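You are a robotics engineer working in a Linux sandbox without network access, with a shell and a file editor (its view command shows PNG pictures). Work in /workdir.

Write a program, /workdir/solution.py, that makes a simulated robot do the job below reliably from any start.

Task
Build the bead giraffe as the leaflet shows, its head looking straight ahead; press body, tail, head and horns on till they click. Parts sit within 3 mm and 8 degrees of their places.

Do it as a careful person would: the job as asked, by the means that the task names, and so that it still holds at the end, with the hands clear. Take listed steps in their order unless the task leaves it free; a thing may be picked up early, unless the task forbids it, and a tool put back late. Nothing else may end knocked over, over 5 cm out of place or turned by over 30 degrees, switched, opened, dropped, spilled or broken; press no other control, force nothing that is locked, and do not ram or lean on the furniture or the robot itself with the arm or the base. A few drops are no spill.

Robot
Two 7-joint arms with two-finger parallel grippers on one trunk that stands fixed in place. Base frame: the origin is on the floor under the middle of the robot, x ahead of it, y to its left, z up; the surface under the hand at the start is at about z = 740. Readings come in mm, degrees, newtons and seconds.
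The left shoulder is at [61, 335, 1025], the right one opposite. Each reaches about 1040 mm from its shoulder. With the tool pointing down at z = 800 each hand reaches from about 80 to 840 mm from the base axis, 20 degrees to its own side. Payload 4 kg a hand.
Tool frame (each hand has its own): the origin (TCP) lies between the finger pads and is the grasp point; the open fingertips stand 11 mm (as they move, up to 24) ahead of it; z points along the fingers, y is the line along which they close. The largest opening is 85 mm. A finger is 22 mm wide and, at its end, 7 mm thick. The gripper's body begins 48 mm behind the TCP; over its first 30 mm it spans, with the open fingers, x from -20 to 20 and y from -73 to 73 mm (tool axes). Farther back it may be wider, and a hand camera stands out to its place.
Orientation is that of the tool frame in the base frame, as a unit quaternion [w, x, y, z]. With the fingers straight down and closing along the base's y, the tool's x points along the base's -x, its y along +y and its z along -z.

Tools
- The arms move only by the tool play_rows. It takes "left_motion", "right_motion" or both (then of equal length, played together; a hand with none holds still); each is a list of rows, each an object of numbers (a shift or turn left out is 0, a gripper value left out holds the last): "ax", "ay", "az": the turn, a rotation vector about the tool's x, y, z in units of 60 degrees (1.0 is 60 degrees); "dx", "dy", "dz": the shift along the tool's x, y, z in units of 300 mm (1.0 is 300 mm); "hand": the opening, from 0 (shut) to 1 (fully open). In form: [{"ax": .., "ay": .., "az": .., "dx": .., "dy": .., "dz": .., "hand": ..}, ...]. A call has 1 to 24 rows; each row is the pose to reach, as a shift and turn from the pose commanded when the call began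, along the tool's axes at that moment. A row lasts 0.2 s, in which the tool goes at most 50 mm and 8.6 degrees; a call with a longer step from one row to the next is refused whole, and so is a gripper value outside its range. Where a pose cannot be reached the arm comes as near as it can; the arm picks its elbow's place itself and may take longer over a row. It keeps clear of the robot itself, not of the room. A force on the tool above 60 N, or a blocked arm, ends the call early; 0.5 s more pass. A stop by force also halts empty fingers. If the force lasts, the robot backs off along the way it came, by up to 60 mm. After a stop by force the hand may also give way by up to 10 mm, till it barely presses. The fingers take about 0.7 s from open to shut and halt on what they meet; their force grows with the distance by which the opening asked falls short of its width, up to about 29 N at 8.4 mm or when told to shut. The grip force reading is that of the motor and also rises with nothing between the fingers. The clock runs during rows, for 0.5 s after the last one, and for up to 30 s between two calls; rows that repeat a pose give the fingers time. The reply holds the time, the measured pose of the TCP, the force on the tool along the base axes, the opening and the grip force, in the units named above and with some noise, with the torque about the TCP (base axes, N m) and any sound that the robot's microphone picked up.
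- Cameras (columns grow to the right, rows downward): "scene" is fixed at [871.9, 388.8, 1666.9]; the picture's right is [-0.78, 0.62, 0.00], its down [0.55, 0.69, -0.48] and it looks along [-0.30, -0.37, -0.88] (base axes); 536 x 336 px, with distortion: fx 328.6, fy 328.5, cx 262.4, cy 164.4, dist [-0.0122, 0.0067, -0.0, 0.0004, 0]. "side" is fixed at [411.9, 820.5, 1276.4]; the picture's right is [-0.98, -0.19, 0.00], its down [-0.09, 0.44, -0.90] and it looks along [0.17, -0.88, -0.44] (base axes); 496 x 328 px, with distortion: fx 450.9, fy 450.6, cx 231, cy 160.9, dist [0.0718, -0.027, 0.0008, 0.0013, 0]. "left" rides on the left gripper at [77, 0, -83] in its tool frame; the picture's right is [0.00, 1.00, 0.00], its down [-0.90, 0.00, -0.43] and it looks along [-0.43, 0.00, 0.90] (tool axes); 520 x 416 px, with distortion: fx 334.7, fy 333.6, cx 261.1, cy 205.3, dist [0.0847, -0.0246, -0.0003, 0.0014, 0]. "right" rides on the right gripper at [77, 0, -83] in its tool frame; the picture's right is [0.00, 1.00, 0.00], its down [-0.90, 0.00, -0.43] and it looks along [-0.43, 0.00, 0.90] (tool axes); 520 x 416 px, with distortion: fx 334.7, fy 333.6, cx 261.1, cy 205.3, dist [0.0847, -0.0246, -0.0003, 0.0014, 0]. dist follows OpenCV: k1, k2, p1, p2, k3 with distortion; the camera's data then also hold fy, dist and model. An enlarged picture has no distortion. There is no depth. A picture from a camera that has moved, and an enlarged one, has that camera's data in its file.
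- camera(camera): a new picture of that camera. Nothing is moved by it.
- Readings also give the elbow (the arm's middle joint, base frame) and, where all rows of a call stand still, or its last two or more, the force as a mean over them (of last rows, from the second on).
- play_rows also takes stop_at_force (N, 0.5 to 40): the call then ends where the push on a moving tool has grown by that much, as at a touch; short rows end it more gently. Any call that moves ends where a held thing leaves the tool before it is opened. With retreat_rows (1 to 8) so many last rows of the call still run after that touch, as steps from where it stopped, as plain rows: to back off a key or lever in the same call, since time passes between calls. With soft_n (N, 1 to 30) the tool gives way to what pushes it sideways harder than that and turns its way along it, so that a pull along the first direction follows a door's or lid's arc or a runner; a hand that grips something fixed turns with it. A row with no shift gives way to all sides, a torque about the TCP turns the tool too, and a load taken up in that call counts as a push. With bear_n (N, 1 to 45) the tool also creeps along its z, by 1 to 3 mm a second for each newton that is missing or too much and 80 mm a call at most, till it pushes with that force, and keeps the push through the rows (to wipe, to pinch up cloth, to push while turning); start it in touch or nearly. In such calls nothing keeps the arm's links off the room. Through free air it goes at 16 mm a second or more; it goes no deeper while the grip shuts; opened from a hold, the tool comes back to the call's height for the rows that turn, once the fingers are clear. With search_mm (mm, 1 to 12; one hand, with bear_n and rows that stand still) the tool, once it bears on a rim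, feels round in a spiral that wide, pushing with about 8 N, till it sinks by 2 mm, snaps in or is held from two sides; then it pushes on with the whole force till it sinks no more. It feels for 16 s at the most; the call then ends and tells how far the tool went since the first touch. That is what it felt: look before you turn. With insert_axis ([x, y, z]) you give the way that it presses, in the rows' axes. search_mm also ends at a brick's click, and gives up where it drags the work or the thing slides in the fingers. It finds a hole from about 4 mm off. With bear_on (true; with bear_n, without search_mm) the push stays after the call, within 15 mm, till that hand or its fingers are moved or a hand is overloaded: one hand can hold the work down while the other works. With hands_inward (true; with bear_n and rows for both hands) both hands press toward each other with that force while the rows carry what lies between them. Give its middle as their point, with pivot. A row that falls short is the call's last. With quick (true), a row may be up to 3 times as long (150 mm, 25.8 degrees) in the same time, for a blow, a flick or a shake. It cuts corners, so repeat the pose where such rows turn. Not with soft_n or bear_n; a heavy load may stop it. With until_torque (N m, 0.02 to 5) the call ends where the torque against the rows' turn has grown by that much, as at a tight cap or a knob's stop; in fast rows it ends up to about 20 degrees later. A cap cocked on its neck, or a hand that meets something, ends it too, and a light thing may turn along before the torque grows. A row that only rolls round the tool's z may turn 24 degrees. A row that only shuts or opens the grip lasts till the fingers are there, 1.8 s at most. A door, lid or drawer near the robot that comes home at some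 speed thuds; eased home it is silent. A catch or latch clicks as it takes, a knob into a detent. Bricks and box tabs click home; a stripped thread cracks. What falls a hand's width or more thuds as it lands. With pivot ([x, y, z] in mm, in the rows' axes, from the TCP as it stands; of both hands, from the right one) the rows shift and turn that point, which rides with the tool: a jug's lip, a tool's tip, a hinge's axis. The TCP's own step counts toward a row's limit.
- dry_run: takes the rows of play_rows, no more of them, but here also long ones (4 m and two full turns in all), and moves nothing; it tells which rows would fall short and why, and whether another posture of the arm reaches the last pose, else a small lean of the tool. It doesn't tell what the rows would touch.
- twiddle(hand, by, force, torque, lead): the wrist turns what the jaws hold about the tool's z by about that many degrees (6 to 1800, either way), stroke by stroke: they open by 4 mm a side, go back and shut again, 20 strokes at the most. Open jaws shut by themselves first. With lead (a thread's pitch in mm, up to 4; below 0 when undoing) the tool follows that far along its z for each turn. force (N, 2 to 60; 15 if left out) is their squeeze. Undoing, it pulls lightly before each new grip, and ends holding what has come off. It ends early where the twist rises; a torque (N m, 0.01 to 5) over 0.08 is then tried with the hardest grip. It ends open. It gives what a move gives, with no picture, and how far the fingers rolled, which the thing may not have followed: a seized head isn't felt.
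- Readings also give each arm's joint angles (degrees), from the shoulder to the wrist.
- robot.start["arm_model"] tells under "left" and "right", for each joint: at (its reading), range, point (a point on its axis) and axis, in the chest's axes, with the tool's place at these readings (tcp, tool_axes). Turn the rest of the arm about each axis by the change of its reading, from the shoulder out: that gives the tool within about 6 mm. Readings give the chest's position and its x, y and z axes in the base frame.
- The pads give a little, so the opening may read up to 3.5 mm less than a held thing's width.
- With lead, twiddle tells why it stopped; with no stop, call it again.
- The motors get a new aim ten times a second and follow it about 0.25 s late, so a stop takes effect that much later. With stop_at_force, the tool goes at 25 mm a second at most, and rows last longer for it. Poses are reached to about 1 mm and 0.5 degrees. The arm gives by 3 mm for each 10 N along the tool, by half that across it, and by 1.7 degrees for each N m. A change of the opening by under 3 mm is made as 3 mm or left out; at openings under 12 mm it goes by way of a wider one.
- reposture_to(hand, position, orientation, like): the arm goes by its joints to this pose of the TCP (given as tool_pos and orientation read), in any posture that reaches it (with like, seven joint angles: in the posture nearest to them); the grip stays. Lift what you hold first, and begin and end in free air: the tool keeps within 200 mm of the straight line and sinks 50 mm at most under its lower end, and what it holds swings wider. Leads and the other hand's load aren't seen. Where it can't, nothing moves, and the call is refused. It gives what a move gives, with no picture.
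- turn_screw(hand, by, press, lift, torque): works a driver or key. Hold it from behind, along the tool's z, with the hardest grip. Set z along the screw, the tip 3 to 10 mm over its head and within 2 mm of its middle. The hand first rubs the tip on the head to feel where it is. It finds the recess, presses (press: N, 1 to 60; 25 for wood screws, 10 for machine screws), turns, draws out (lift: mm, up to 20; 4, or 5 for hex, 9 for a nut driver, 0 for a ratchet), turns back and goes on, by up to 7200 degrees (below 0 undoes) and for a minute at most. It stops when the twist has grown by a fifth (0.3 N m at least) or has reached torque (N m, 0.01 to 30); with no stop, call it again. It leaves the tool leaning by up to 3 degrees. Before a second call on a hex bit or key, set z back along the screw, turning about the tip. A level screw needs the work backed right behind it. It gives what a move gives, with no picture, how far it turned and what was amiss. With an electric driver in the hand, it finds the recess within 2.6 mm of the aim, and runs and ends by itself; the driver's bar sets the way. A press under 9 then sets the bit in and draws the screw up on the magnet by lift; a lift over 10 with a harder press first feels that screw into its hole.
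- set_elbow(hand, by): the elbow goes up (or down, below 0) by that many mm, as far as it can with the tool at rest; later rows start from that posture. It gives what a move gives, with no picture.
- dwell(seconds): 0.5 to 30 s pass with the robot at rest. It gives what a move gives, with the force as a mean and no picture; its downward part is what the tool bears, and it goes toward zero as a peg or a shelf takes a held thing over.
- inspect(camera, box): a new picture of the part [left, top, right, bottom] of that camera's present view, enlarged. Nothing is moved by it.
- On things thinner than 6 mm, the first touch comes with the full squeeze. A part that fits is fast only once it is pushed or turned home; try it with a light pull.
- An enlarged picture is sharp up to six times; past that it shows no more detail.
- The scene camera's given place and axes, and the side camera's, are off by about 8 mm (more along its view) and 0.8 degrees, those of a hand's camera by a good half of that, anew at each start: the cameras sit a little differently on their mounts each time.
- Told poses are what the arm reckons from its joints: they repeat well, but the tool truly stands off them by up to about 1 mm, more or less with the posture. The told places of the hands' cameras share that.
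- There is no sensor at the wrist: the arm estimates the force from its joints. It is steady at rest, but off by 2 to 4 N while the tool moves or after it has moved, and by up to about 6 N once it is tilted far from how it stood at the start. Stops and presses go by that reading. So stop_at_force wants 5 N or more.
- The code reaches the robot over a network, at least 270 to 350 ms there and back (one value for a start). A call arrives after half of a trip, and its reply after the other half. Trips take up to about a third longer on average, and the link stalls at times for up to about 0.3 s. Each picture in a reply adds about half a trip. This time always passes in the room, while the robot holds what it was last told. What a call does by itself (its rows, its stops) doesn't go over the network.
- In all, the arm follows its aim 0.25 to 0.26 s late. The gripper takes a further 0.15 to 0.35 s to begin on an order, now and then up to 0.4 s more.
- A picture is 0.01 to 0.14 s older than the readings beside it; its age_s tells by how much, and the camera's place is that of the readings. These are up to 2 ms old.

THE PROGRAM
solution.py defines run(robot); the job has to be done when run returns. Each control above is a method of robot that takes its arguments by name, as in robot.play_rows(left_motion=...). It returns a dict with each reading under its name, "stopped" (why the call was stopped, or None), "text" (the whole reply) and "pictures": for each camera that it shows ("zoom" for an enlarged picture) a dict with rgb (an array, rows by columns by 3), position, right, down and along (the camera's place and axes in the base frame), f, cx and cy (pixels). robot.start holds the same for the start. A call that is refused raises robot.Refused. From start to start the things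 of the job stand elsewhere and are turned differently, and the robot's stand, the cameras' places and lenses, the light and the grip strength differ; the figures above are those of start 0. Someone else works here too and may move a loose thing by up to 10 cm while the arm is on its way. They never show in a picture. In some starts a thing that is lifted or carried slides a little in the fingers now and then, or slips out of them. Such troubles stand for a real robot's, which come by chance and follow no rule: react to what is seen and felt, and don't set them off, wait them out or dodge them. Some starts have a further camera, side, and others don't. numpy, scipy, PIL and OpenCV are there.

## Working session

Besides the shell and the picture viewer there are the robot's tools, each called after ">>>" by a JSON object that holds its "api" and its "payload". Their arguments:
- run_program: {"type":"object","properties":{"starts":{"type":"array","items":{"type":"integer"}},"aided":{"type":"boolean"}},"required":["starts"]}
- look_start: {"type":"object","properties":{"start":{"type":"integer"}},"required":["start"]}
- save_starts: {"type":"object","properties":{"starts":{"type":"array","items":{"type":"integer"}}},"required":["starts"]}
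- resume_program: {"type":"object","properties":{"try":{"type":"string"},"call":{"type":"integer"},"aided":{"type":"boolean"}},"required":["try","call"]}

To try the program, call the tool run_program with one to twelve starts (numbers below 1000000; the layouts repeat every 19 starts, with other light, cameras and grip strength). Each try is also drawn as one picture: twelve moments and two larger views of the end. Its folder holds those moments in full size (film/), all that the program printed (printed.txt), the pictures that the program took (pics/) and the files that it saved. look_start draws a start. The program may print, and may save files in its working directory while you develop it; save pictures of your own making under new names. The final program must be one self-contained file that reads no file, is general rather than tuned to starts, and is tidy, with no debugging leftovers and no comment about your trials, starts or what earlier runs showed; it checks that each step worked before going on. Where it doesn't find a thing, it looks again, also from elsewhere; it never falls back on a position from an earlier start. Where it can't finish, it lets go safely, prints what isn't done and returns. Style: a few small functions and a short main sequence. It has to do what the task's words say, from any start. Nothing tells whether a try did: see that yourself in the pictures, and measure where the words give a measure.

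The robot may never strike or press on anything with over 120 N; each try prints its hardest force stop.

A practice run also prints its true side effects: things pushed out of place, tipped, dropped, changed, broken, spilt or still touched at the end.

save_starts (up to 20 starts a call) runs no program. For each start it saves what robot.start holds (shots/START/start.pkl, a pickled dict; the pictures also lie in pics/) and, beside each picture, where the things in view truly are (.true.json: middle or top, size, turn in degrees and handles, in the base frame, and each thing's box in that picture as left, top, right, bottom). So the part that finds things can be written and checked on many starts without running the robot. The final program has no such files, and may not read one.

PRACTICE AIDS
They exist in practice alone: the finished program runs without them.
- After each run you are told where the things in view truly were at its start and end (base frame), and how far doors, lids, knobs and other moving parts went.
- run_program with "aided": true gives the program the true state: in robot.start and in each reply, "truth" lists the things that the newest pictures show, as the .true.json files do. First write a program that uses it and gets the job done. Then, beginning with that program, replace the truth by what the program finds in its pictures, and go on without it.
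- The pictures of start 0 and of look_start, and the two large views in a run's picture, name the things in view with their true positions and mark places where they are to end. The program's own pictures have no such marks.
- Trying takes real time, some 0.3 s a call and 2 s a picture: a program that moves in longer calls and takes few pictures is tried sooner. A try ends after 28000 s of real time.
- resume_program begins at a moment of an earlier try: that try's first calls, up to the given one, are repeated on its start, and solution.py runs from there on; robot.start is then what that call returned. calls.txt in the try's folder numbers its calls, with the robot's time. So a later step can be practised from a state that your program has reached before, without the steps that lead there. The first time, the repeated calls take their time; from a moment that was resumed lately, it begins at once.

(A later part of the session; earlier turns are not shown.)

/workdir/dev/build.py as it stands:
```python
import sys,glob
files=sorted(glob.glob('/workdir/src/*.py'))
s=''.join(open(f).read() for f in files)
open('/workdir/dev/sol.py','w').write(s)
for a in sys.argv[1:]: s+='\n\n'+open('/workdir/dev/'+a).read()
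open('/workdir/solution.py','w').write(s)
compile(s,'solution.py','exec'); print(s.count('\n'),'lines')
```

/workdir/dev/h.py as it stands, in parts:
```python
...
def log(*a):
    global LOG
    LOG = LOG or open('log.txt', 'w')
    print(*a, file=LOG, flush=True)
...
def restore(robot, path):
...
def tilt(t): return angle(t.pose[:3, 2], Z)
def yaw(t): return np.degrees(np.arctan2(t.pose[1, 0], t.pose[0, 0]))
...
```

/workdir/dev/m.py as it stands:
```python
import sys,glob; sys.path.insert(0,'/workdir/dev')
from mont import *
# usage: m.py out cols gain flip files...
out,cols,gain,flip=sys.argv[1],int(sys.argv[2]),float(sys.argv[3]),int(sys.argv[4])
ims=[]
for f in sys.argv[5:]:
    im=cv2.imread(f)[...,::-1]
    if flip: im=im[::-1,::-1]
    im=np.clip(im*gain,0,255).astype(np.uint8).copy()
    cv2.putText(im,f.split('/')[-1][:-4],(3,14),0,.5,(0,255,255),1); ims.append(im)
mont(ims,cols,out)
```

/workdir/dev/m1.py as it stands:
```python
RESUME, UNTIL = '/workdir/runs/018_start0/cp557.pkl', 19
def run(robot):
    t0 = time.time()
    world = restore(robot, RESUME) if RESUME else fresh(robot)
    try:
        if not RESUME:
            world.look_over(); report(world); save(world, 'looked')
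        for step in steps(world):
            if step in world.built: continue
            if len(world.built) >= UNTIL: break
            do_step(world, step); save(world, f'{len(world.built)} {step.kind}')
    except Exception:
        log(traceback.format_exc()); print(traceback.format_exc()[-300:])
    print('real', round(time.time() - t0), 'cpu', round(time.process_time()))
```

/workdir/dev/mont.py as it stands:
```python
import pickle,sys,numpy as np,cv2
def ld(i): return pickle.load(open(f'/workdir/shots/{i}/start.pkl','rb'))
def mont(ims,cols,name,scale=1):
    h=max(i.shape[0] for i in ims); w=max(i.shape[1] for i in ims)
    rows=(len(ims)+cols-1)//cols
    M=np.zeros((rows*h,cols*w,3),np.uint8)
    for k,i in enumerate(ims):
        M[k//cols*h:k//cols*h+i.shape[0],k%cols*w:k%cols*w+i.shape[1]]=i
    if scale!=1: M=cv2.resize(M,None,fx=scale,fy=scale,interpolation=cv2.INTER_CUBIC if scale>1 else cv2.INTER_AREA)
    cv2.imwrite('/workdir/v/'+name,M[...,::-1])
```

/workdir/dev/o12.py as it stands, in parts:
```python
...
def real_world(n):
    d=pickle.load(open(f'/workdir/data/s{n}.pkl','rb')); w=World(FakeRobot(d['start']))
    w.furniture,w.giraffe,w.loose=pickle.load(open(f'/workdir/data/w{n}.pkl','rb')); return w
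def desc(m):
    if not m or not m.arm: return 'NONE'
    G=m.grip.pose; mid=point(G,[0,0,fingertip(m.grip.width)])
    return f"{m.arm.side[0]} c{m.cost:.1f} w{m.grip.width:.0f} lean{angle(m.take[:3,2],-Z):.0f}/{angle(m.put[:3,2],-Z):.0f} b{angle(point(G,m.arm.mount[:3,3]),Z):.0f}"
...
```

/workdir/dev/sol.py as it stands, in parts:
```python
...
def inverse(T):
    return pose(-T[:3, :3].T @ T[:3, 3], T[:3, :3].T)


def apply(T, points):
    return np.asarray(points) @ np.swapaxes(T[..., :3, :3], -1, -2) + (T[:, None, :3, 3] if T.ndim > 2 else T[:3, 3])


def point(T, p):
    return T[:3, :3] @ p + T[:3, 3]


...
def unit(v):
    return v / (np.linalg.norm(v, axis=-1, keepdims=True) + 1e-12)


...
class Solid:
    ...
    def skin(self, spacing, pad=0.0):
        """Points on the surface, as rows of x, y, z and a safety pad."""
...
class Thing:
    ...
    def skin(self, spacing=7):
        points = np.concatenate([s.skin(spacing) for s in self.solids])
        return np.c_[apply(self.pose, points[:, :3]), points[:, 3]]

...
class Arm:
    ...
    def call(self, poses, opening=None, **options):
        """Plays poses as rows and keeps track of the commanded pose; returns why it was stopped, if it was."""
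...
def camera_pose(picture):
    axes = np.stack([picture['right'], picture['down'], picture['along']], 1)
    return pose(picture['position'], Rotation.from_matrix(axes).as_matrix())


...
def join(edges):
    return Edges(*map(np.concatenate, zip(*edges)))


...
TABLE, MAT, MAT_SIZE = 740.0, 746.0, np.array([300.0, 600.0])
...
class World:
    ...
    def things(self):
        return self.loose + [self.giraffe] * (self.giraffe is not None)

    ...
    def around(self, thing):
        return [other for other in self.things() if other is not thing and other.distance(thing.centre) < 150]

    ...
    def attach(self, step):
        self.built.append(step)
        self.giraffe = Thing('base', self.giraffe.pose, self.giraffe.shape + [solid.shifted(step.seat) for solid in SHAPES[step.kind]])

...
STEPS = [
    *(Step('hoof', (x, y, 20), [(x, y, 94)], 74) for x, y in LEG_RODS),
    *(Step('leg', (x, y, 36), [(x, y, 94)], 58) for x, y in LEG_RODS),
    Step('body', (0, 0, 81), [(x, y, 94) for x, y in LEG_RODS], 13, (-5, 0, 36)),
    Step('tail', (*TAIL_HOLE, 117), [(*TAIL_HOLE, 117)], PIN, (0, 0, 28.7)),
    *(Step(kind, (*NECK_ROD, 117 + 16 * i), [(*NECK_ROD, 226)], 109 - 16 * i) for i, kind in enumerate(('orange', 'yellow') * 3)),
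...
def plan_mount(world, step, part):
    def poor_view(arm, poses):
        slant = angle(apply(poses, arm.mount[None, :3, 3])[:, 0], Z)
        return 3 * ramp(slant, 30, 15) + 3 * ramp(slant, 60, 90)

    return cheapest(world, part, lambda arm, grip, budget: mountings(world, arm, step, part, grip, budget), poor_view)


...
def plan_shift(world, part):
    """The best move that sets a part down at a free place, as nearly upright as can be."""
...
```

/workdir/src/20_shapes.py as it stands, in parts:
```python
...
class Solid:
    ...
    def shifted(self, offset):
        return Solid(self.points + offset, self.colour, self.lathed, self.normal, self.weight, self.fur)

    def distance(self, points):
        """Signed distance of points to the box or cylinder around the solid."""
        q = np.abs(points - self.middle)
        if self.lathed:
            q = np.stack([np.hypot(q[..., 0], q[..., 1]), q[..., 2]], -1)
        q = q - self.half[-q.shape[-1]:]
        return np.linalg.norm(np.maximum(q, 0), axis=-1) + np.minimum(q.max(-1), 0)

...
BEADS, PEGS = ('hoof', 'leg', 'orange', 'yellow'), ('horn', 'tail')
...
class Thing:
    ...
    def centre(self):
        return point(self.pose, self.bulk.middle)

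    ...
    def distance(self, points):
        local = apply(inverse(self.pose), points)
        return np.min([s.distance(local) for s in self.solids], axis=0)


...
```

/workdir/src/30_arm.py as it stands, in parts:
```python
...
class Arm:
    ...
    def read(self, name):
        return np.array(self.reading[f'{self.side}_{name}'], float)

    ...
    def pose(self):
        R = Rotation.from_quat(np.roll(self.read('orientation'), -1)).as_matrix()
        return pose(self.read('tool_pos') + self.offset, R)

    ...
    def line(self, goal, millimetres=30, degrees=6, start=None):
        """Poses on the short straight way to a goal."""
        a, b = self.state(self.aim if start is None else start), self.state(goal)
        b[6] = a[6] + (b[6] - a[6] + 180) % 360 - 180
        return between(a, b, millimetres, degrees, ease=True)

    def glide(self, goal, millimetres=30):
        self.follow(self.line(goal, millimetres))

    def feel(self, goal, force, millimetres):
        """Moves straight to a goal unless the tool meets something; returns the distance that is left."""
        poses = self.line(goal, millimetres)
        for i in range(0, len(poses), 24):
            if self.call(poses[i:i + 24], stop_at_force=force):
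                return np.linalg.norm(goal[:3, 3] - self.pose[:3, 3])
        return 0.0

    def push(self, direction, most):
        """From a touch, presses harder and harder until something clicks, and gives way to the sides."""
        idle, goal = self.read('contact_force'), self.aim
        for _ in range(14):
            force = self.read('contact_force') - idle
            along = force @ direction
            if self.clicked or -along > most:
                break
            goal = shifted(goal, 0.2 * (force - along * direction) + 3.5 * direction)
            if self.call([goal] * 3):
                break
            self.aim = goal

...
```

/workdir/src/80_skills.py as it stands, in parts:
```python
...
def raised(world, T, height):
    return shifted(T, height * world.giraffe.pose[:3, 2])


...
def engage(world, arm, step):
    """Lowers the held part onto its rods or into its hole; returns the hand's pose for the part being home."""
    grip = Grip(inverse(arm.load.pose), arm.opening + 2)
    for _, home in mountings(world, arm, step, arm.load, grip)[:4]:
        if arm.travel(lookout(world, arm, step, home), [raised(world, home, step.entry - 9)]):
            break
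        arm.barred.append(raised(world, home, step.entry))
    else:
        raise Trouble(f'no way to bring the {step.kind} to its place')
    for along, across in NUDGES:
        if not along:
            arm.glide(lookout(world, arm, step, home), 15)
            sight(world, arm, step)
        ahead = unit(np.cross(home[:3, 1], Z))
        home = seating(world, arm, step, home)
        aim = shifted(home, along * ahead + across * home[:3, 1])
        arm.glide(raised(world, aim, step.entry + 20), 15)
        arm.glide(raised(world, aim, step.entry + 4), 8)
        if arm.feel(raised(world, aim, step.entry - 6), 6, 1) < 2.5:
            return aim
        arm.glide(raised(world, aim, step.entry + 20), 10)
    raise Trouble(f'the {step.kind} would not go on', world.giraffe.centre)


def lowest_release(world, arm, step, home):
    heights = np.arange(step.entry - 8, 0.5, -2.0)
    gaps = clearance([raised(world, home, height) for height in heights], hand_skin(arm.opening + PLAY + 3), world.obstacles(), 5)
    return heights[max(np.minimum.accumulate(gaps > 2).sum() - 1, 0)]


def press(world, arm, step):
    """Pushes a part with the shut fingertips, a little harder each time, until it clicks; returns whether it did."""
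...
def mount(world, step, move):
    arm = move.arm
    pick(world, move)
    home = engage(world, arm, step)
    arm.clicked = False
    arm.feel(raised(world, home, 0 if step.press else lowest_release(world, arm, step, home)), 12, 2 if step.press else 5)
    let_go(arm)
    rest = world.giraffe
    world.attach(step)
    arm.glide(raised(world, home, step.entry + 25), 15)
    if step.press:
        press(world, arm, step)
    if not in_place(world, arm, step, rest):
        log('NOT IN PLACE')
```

```bash
cd /workdir/runs/019_start0; grep -E 'plan_|stopped|CHECK|fit s|NOT|heard|Error|Trouble|touch|push|engage>feel' log.txt | sed 's/the commanded pose now.*//; s/the force on the tool changed.*//' | cut -c1-200 | head -90
```

```text
  plan_mount cpu0 r c0.0 w35 tip[-4.  0.  7.] lean0/0 b36 head[ 694.1 -148.7  760. ] y69.1 t0.0 s0.72
  fit sight head[ 538.3 -104.1 1008.9] y-89.0 t1.0 s0.72 moved [ 0.5 -0.6  1.4] [0.9 0.2 0.3] match 0.78
  fit sight base[536.8 -46.6 755.9] y-89.0 t0.0 s0.00 moved [ 0.1 -0.7  0. ] [0.  0.  0.1] match 0.73
  fit sight base[536.9 -47.  755.9] y-89.0 t0.0 s0.00 moved [ 0.1 -0.4  0. ] [-0. -0.  0.] match 0.73
576 t1147 mount>engage>feel r 14 [ 537.2  -88.2 1002.4] F [-1.6 -0.5  1.3] o 36.0 stopped in row 8 (right hand): 
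580 t1155 mount>engage>feel r 13 [ 537.2  -89.1 1002.4] F [-0.4  0.   1.9] o 36.0 stopped in row 9 (right hand): 
584 t1164 mount>engage>feel r 14 [537.1 -86.8 998.9] F [-1.1  0.   1.7] o 36.0 stopped in row 13 (right hand): 
  fit sight head[ 538.4 -105.3 1007.7] y-89.0 t0.4 s0.72 moved [ 0.  -0.3 -0.9] [-0.3 -0.2  0. ] match 0.82
  fit sight base[536.8 -46.5 755.9] y-89.0 t0.0 s0.00 moved [-0.1  0.5  0. ] [0. 0. 0.] match 0.73
  fit sight base[537.  -46.8 755.9] y-89.0 t0.0 s0.00 moved [ 0.1 -0.3  0. ] [-0. -0.  0.] match 0.73
592 t1177 mount>engage>feel r 13 [537.1 -87.3 999.1] F [-1.3  0.7  2. ] o 36.0 stopped in row 11 (right hand): 
596 t1185 mount>engage>feel r 13 [ 537.6  -89.9 1002.5] F [-2.8 -0.8  2.2] o 36.0 stopped in row 10 (right hand): 
600 t1193 mount>engage>feel r 13 [ 537.2  -86.3 1001.7] F [-0.7 -0.1  1.2] o 36.0 stopped in row 9 (right hand): 
  fit sight head[ 538.1 -105.3 1008.7] y-89.0 t0.6 s0.72 moved [ 0.1 -0.3 -0.1] [-0.3 -0.  -0. ] match 0.84
  fit sight base[536.9 -46.8 756. ] y-88.9 t0.0 s0.00 moved [-0.1 -0.   0. ] [0. 0. 0.] match 0.73
  fit sight base[537.1 -47.1 756. ] y-88.9 t0.0 s0.00 moved [ 0.2 -0.3  0. ] [-0. -0.  0.] match 0.74
608 t1206 mount>engage>feel r 13 [538.1 -87.5 998.8] F [-2.   0.4  2.1] o 36.0 stopped in row 13 (right hand): 
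  fit sight head[ 538.1 -105.2 1007.9] y-89.0 t0.6 s0.72 moved [-0.2 -0.2 -0.1] [-0.  -0.1  0. ] match 0.84
  fit sight base[536.6 -47.4 756. ] y-88.3 t0.0 s0.00 moved [-0.4 -0.3  0. ] [ 0.  -0.   0.6] match 0.74
  fit sight base[536.6 -47.8 756. ] y-88.3 t0.0 s0.00 moved [ 0.  -0.4  0. ] [-0. -0.  0.] match 0.74
616 t1218 mount>engage>feel r 13 [537.3 -88.2 999.2] F [-2.2 -0.8  2.5] o 36.0 stopped in row 12 (right hand): 
    raise Trouble(f'the {step.kind} would not go on', world.giraffe.centre)
<run_path>.Trouble: the head would not go on
```

```bash
cd /workdir; cat > dev/m3.py <<'EOF'
def run(robot):
    world = restore(robot, '/workdir/runs/018_start0/cp557.pkl'); arm = world.arms[1]
    arm.reading = robot.start; arm.aim = arm.pose; arm.robot.n = 584
    def look():
        c = arm.robot.camera(camera='side')['pictures']['side']
        q = point(inverse(camera_pose(c)), (537, -80, 965)); u = q[:2] / q[2] * c['f'] + (c['cx'], c['cy'])
        arm.robot.inspect(camera='side', box=[u[0] - 45, u[1] - 30, u[0] + 45, u[1] + 30])
    look()
    goal = arm.aim
    for i in range(16):
        goal = shifted(goal, -1.5 * Z)
        if arm.call([goal] * 3): break
        arm.aim = goal
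        if arm.clicked: break
    look()
EOF
python3 dev/build.py h.py m3.py
```

```text
1597 lines
```

>>> {"api": "resume_program", "payload": {"try": "019_start0", "call": 584}}

```text
start 0: the program ran to its end; ended at 1184 s after 16 calls; force stops 0; side effects: gi head is still touched; picture: runs/020_start0/film.png
truly, at the start (base frame, mm): giraffe base middle [535.0, -45.0, 793.0], turned -90.0 degrees; hoof bead middle [395.0, 123.0, 748.0], turned 171.0 degrees; leg bead middle [627.0, 2.0, 768.0], turned 114.0 degrees; hoof bead middle [495.0, -144.0, 754.0], turned -121.0 degrees; leg bead middle [641.0, 53.0, 768.0], turned -108.0 degrees; hoof bead middle [292.0, 116.0, 748.0], turned 31.0 degrees; leg bead middle [609.0, 158.0, 768.0], turned 62.0 degrees; hoof bead middle [561.0, 106.0, 754.0], turned 99.0 degrees; leg bead middle [646.0, 171.0, 768.0], turned 0.0 degrees; neck bead middle [379.0, -2.0, 748.0], turned 77.0 degrees; neck bead middle [384.0, -176.0, 748.0], turned 68.0 degrees; neck bead middle [450.0, 21.0, 751.0], turned -37.0 degrees; neck bead middle [446.0, -127.0, 748.0], turned 168.0 degrees; neck bead middle [598.0, -168.0, 754.0], turned 118.0 degrees; neck bead middle [691.0, -263.0, 754.0], turned 69.0 degrees; giraffe body middle [713.0, 21.0, 773.0], turned -166.0 degrees
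truly, at the end (base frame, mm): giraffe base middle [537.0, -46.0, 793.0], turned -89.0 degrees; hoof bead middle [551.0, -13.0, 774.0], turned 150.0 degrees; leg bead middle [557.0, -79.0, 804.0], turned 139.0 degrees; hoof bead middle [557.0, -79.0, 774.0], turned 100.0 degrees; leg bead middle [519.0, -79.0, 804.0], turned 82.0 degrees; hoof bead middle [523.0, -13.0, 774.0], turned 1.0 degrees; leg bead middle [551.0, -13.0, 804.0], turned -113.0 degrees; hoof bead middle [519.0, -80.0, 774.0], turned -99.0 degrees; leg bead middle [523.0, -13.0, 804.0], turned -90.0 degrees; neck bead middle [539.0, -79.0, 904.0], turned 173.0 degrees; neck bead middle [539.0, -79.0, 920.0], turned 62.0 degrees; neck bead middle [538.0, -79.0, 936.0], turned 83.0 degrees; neck bead middle [539.0, -79.0, 888.0], turned 75.0 degrees; neck bead middle [538.0, -79.0, 872.0], turned 50.0 degrees; neck bead middle [539.0, -79.0, 952.0], turned 76.0 degrees; giraffe body middle [538.0, -46.0, 900.0], turned -89.0 degrees
```

```bash
cd /workdir/runs/; d=$(ls | tail -1); echo $d; cut -c1-150 $d/log.txt; cd ..; python3 dev/m.py a.png 2 1.3 0 $(ls runs/$d/pics/*zoom.png | tail -2)
```

```text
020_start0
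585 camera look
586 inspect look
587 t1167  r 3 [537.1 -86.8 998.8] F [-1.1 -0.5  3.5] o 36.0 
588 t1168  r 3 [537.  -87.  998.7] F [-1.2  0.6  6.5] o 36.0 
589 t1170  r 3 [537.2 -86.9 998.6] F [-4.  -0.3  7.9] o 36.0 
590 t1171  r 3 [537.  -87.  996.4] F [-3.5 -0.8  8.5] o 36.0 
591 t1172  r 3 [537.2 -87.  996. ] F [-3.9 -1.2 10.3] o 36.0 
592 t1174  r 3 [536.6 -86.8 995.4] F [-2.5 -1.2 10.9] o 36.0 
593 t1176  r 3 [537.  -86.7 995.2] F [-4.4 -2.4 12.3] o 36.0 
594 t1177  r 3 [537.  -87.  995.2] F [-3.1 -1.3 13.6] o 36.0 
595 t1178  r 3 [536.9 -87.  994.9] F [-2.9 -0.9 15.4] o 36.0 
596 t1180  r 3 [537.2 -86.8 994.4] F [-4.2 -0.9 18.2] o 36.0 
597 t1181  r 3 [537.2 -86.7 994.1] F [-3.6 -1.7 19.7] o 36.0 
598 t1183  r 3 [537.3 -86.9 990.1] F [-3.6 -1.7 19.3] o 36.0 heard: snap
599 camera look
600 inspect look
```

View /workdir/v/a.png

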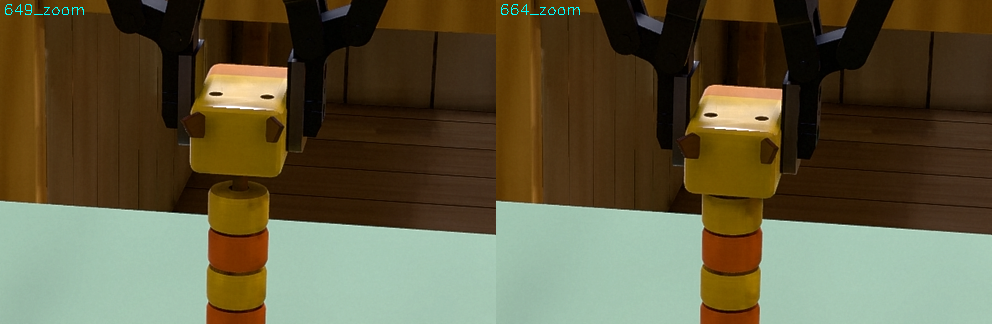

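```bash
cd /workdir; python3 - <<'EOF'
s=open('src/30_arm.py').read()
a=s.index("    def feel("); b=s.index("    def push(")
s=s[:a]+'''    def feel(self, goal, force, millimetres):
        """Moves straight to a goal unless the tool meets something; returns the distance that is left."""
        poses, way = self.line(goal, millimetres), unit(goal[:3, 3] - self.aim[:3, 3])
        for i in range(0, len(poses), 24):
            if self.call(poses[i:i + 24], stop_at_force=force):
                break
        return (goal[:3, 3] - self.pose[:3, 3]) @ way

'''+s[b:]
open('src/30_arm.py','w').write(s)
s=open('src/80_skills.py').read()
s=s.replace('''        if arm.feel(raised(world, aim, step.entry - 6), 6, 1) < 2.5:
            return aim
''','''        arm.feel(raised(world, aim, step.entry - 8), 6, 1)
        rim = raised(world, aim, step.entry)[2, 3]
        if step.kind == 'head' and arm.pose[2, 3] < rim + 0.3:  # its socket is snug from the mouth on
            arm.push(-Z, 22)
        log('depth', step.kind, (along, across), round(rim - arm.pose[2, 3], 1))
        if arm.pose[2, 3] < rim - 4:
            return aim
''')
s=s.replace('''    home = engage(world, arm, step)
    arm.clicked = False
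    arm.feel(raised(world, home, 0 if step.press else lowest_release(world, arm, step, home)), 12, 2 if step.press else 5)
''','''    arm.clicked = False
    home = engage(world, arm, step)
    if step.kind != 'head':
        arm.feel(raised(world, home, 0 if step.press else lowest_release(world, arm, step, home)), 12, 2 if step.press else 5)
    arm.glide(arm.pose)
''').replace('''    if step.press:
        press(''','''    if step.press and not arm.clicked:
        press(''').replace("    arm.glide(arm.pose)\n","    if step.press:\n        arm.glide(arm.pose)\n")
open('src/80_skills.py','w').write(s)
EOF
python3 dev/build.py h.py m1.py
cat > dev/lg.sh <<'EOF'
# usage: lg.sh rundir [extra pattern]
grep -E "plan_|stopped|CHECK|NOT|heard|Error|rouble|^touch|^depth|REFUSED${2:+|$2}" /workdir/runs/$1/log.txt | sed 's/the commanded pose now.*//; s/the force on the tool changed.*//' | cut -c1-190
EOF
```

```text
1604 lines
```

>>> {"api": "resume_program", "payload": {"try": "018_start0", "call": 557}}

```text
start 0: the program ran to its end; ended at 1264 s after 77 calls; force stops 0; side effects: none; picture: runs/021_start0/film.png
truly, at the start (base frame, mm): giraffe base middle [535.0, -45.0, 793.0], turned -90.0 degrees; hoof bead middle [395.0, 123.0, 748.0], turned 171.0 degrees; leg bead middle [627.0, 2.0, 768.0], turned 114.0 degrees; hoof bead middle [495.0, -144.0, 754.0], turned -121.0 degrees; leg bead middle [641.0, 53.0, 768.0], turned -108.0 degrees; hoof bead middle [292.0, 116.0, 748.0], turned 31.0 degrees; leg bead middle [609.0, 158.0, 768.0], turned 62.0 degrees; hoof bead middle [561.0, 106.0, 754.0], turned 99.0 degrees; leg bead middle [646.0, 171.0, 768.0], turned 0.0 degrees; neck bead middle [379.0, -2.0, 748.0], turned 77.0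 degrees; neck bead middle [384.0, -176.0, 748.0], turned 68.0 degrees; neck bead middle [450.0, 21.0, 751.0], turned -37.0 degrees; neck bead middle [446.0, -127.0, 748.0], turned 168.0 degrees; neck bead middle [598.0, -168.0, 754.0], turned 118.0 degrees; neck bead middle [691.0, -263.0, 754.0], turned 69.0 degrees; giraffe body middle [713.0, 21.0, 773.0], turned -166.0 degrees
truly, at the end (base frame, mm): giraffe base middle [537.0, -46.0, 793.0], turned -89.0 degrees; hoof bead middle [550.0, -13.0, 774.0], turned 150.0 degrees; leg bead middle [556.0, -79.0, 804.0], turned 139.0 degrees; hoof bead middle [556.0, -79.0, 774.0], turned 100.0 degrees; leg bead middle [518.0, -80.0, 804.0], turned 82.0 degrees; hoof bead middle [522.0, -14.0, 774.0], turned 1.0 degrees; leg bead middle [550.0, -13.0, 804.0], turned -113.0 degrees; hoof bead middle [518.0, -80.0, 774.0], turned -99.0 degrees; leg bead middle [522.0, -14.0, 804.0], turned -90.0 degrees; neck bead middle [538.0, -79.0, 904.0], turned 173.0 degrees; neck bead middle [538.0, -79.0, 920.0], turned 62.0 degrees; neck bead middle [537.0, -79.0, 936.0], turned 83.0 degrees; neck bead middle [538.0, -79.0, 888.0], turned 75.0 degrees; neck bead middle [538.0, -79.0, 872.0], turned 50.0 degrees; neck bead middle [538.0, -79.0, 952.0], turned 76.0 degrees; giraffe body middle [537.0, -46.0, 900.0], turned -89.0 degrees
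^^^^^^^
  File "solution.py", line 1480, in do_step
    mount(world, step, next_move(world, step))
                       ~~~~~~~~~^^^^^^^^^^^^^
  File "solution.py", line 1456, in next_move
    raise Trouble(f'no grasp was found for a {step.kind}')
<run_path>.Trouble: no grasp was found for a horn

real 291 cpu 6
```

```bash
cd /workdir; d=$(ls runs | tail -1); echo $d; bash dev/lg.sh $d 'fit s|push' | head -90
```

```text
021_start0
  plan_mount cpu0 r c0.0 w35 tip[-4.  0.  7.] lean0/0 b36 head[ 694.1 -148.7  760. ] y69.1 t0.0 s0.72
  fit sight head[ 537.7 -104.5 1008.7] y-89.0 t0.6 s0.72 moved [ 0.3 -0.5  1. ] [0.7 0.1 0. ] match 0.80
  fit sight base[536.6 -46.6 755.9] y-89.0 t0.0 s0.00 moved [-0.  -0.7  0. ] [0.  0.  0.1] match 0.73
  fit sight base[536.8 -47.1 755.9] y-89.0 t0.0 s0.00 moved [ 0.2 -0.5  0. ] [-0. -0.  0.] match 0.74
576 t1147 mount>engage>feel r 15 [ 537.4  -88.9 1002.8] F [-0.9 -0.9  1.2] o 36.0 stopped in row 8 (right hand): 
depth head (0, 0) -2.2
580 t1155 mount>engage>feel r 15 [ 537.1  -89.1 1002.6] F [-1.4 -0.6  3.2] o 36.0 stopped in row 8 (right hand): 
depth head (0.8, 0) -2.0
584 t1163 mount>engage>feel r 16 [537.  -86.9 999.6] F [-1.5  1.4  3.9] o 36.0 stopped in row 11 (right hand): 
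585 t1165 mount>engage>push r 3 [537.2 -87.  999.6] F [-3.2  1.1  8.1] o 36.0 
586 t1166 mount>engage>push r 3 [536.5 -87.  996.4] F [-1.6  0.4  7.5] o 36.0 
587 t1168 mount>engage>push r 3 [536.6 -87.1 995.9] F [-2.5 -0.2 11.9] o 36.0 
588 t1169 mount>engage>push r 3 [536.9 -87.2 995.1] F [-3.5 -0.6 16.1] o 36.0 
589 t1170 mount>engage>push r 3 [536.6 -87.3 994.4] F [-2.7 -0.6 20. ] o 36.0 
590 t1172 mount>engage>push r 3 [536.8 -87.2 990. ] F [-1.9 -1.6 18.9] o 36.0 heard: snap
depth head (-0.8, 0) 10.6
  fit score head[537.7 -93.9 973.4] y-89.0 t0.0 s0.00 moved [ 0.1 -0.9  0.5] [ 0.  -0.  -0.1] match 0.81
CHECKPOINT 594 17 head
  plan_mount cpu0 NONE
  plan_mount cpu0 r c2.4 w12 tip[-2.8  0.  22. ] lean4/90 b47 horn[ 573.6 -406.7  746.2] y-39.5 t88.0 s0.73
  fit sight horn[ 548.   -81.5 1034.1] y-74.0 t1.5 s0.73 moved [ 0.6 -1.6 -0.2] [-1.5 -0.5  0. ] match 0.73
  fit sight base[537.  -44.8 755.9] y-90.5 t0.0 s0.00 moved [0.2 2.3 0. ] [ 0.   0.  -1.5] match 0.51
  fit sight base[537.2 -45.  755.9] y-90.5 t0.0 s0.00 moved [ 0.2 -0.2  0. ] [ 0. -0.  0.] match 0.56
depth horn (0, 0) 6.1
624 t1245 mount>press>feel r 20 [ 548.2  -78.6 1035.6] F [-1.8 -0.4  1.6] o 0.0 stopped in row 19 (right hand): 
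touch [1.2 0.1 2. ]
625 t1246 mount>press>push r 3 [ 548.1  -78.6 1035.4] F [0.3 0.2 5.4] o 0.0 
626 t1248 mount>press>push r 3 [ 548.4  -78.8 1035. ] F [-0.3 -0.1  9.5] o 0.0 
627 t1249 mount>press>push r 3 [ 549.4  -78.2 1034.3] F [ 0.4 -0.7 14.9] o 0.0 
628 t1251 mount>press>push r 3 [ 550.2  -78.3 1033.2] F [ 0.5 -0.3 18.6] o 0.0 heard: snap
touch [ 3.2  0.4 -0.4]
  fit score horn[ 547.9  -77.8 1003.1] y-90.5 t0.0 s0.00 moved [1.1 0.3 0. ] [-0. -0.  0.] match 0.52
  fit score horn[ 547.9  -78.4 1003.3] y-90.5 t0.0 s0.00 moved [ 1.1 -0.3  0.2] [ 0. -0. -0.] match 0.55
CHECKPOINT 634 18 horn
  plan_mount cpu0 NONE
  plan_shift cpu0 NONE
    raise Trouble(f'no grasp was found for a {step.kind}')
<run_path>.Trouble: no grasp was found for a horn
```

```bash
cd /workdir; cat > dev/o13.py <<'EOF'
from o12 import *
ims=[]
for n in range(19):
    w=real_world(n); B=[t for t in w.loose if t.kind=='block'][0]; c=B.centre; k=1.25; im=np.full((250,310,3),255,np.uint8)
    def poly(t,col):
        for s in t.solids:
            p=(apply(t.pose,s.points)-c)[:,:2]*k*[1,-1]+[155,125]
            cv2.polylines(im,[cv2.convexHull((p*8).astype(np.int32))],True,col,1,cv2.LINE_AA,3)
    poly(w.furniture[1],(160,160,160))
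    for t in w.things(): poly(t,{'horn':(200,0,0),'tail':(0,0,200),'block':(0,0,0)}.get(t.kind,(0,150,0)))
    cv2.putText(im,f'{n} '+' '.join(f'{t.kind[0]}{tilt(t):.0f}/{t.centre[2]-740:.0f}' for t in w.loose if t.kind in PEGS),(3,14),0,.45,(0,0,0),1); im[:,0]=im[0]=0; ims.append(im)
mont(ims,5,'a.png')
EOF
cd dev; python3 o13.py
```

```text
(no output)
```

View /workdir/v/a.png

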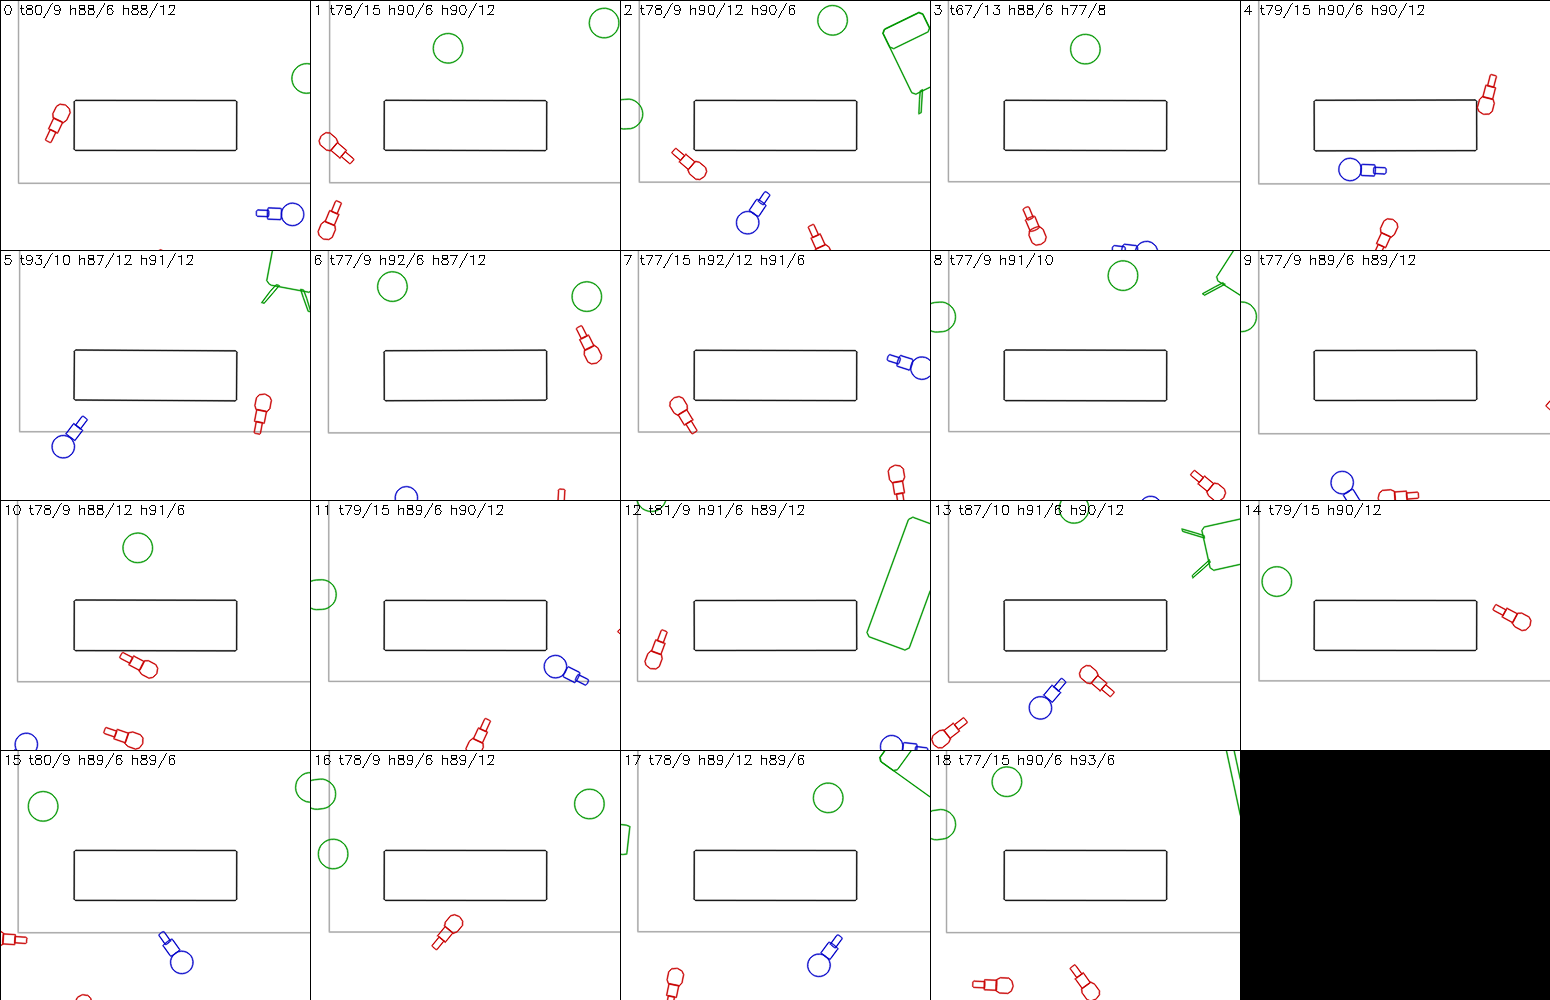

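```bash
cd /workdir/dev; cat > o14.py <<'EOF'
from o12 import *
for n in range(19):
    w=real_world(n); M=w.furniture[1]; out=[]
    for t in w.loose:
        if t.kind in PEGS:
            d=lambda z:M.distance(point(t.pose,[0,0,z])*[1,1,0]+[0,0,745.9])
            L=lambda z:np.abs(point(inverse(M.pose),point(t.pose,[0,0,z]))[:2])-MAT_SIZE/2
            if abs(L(16).max())<28: out.append(f'{t.kind} knob {L(16).max():.0f} pin {L(-9).max():.0f} z{t.centre[2]:.0f}')
    print(n,'base',w.giraffe.centre.round(),'yaw %.0f tilt %.1f'%(yaw(w.giraffe),tilt(w.giraffe)),'mat x0 %.0f'%(M.pose[0,3]-150),out)
EOF
python3 o14.py
```

```text
0 base [535. -45. 756.] yaw -90 tilt 0.0 mat x0 460 ['tail knob 25 pin 24 z749']
1 base [ 436. -129.  754.] yaw -86 tilt 4.4 mat x0 462 ['horn knob 1 pin -17 z752']
2 base [585. -44. 756.] yaw -90 tilt 0.0 mat x0 512 ['horn knob -9 pin -25 z752']
3 base [532. -15. 756.] yaw -174 tilt 0.0 mat x0 510 []
4 base [463.  98. 754.] yaw 37 tilt 2.7 mat x0 510 ['tail knob -11 pin -10 z755']
5 base [416.  73. 753.] yaw 90 tilt 3.6 mat x0 460 ['tail knob 9 pin -11 z750', 'horn knob -23 pin 1 z752']
6 base [634. -45. 756.] yaw -90 tilt 0.0 mat x0 560 []
7 base [584.   5. 756.] yaw -90 tilt 0.0 mat x0 510 ['horn knob -21 pin 0 z752']
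8 base [585. -95. 756.] yaw -90 tilt 0.0 mat x0 510 []
9 base [535. 105. 756.] yaw -90 tilt 0.0 mat x0 460 []
10 base [616.  46. 756.] yaw 21 tilt 0.0 mat x0 560 ['horn knob -10 pin -21 z752']
11 base [489.  47. 755.] yaw -13 tilt 3.5 mat x0 510 ['tail knob -10 pin 1 z755']
12 base [486. -86. 755.] yaw -156 tilt 2.9 mat x0 508 ['horn knob -13 pin -21 z752']
13 base [550.  87. 756.] yaw 50 tilt 0.0 mat x0 460 ['tail knob 18 pin -1 z750', 'horn knob -6 pin 10 z752']
14 base [535. -95. 756.] yaw -90 tilt 0.0 mat x0 460 []
15 base [585.   6. 756.] yaw -90 tilt 0.0 mat x0 510 ['tail knob 21 pin 1 z749', 'horn knob 19 pin 6 z746']
16 base [530. -61. 756.] yaw 92 tilt 0.0 mat x0 460 ['horn knob -7 pin 13 z752']
17 base [585. -45. 756.] yaw -90 tilt 0.0 mat x0 510 ['tail knob 24 pin 4 z749']
18 base [585. -45. 756.] yaw -89 tilt 0.0 mat x0 510 ['tail knob -26 pin -7 z755']
```

```bash
cd /workdir/dev; cat > o15.py <<'EOF'
from o12 import *
import sol
w=real_world(6)
for t in w.loose:
    if t.kind in PEGS: print(t.kind,t.centre,yaw(t),tilt(t),[ (o.kind,round(float(t.distance(o.skin()[:,:3]).min()))) for o in w.around(t)])
for s in STEPS[:17]: w.attach(s)
w.loose=[t for t in w.loose if t.kind in('horn','block')]
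for t in w.loose:
    if t.kind=='horn':
        for s in STEPS[17:]: print(t.centre,desc(plan_mount(w,s,t)))
        print(desc(plan_shift(w,t)))
EOF
python3 o15.py
```

```text
tail [ 621.92 -398.55  748.96] 120.25703022716147 76.68355452030693 [('block', 67), ('horn', 107)]
horn [ 744.81 -417.08  746.16] 7.567213933568867 91.53857585657192 [('block', 72), ('tail', 107), ('horn', 101)]
horn [ 771.32 -284.57  752.27] -145.47307919682757 87.05205790846716 [('block', 28), ('orange', 105), ('yellow', 12), ('hoof', 110), ('leg', 119), ('horn', 101)]
[ 744.81 -417.08  746.16] NONE
[ 744.81 -417.08  746.16] NONE
r c2.3 w32 lean8/0 b87
[ 771.32 -284.57  752.27] NONE
[ 771.32 -284.57  752.27] NONE
NONE
```

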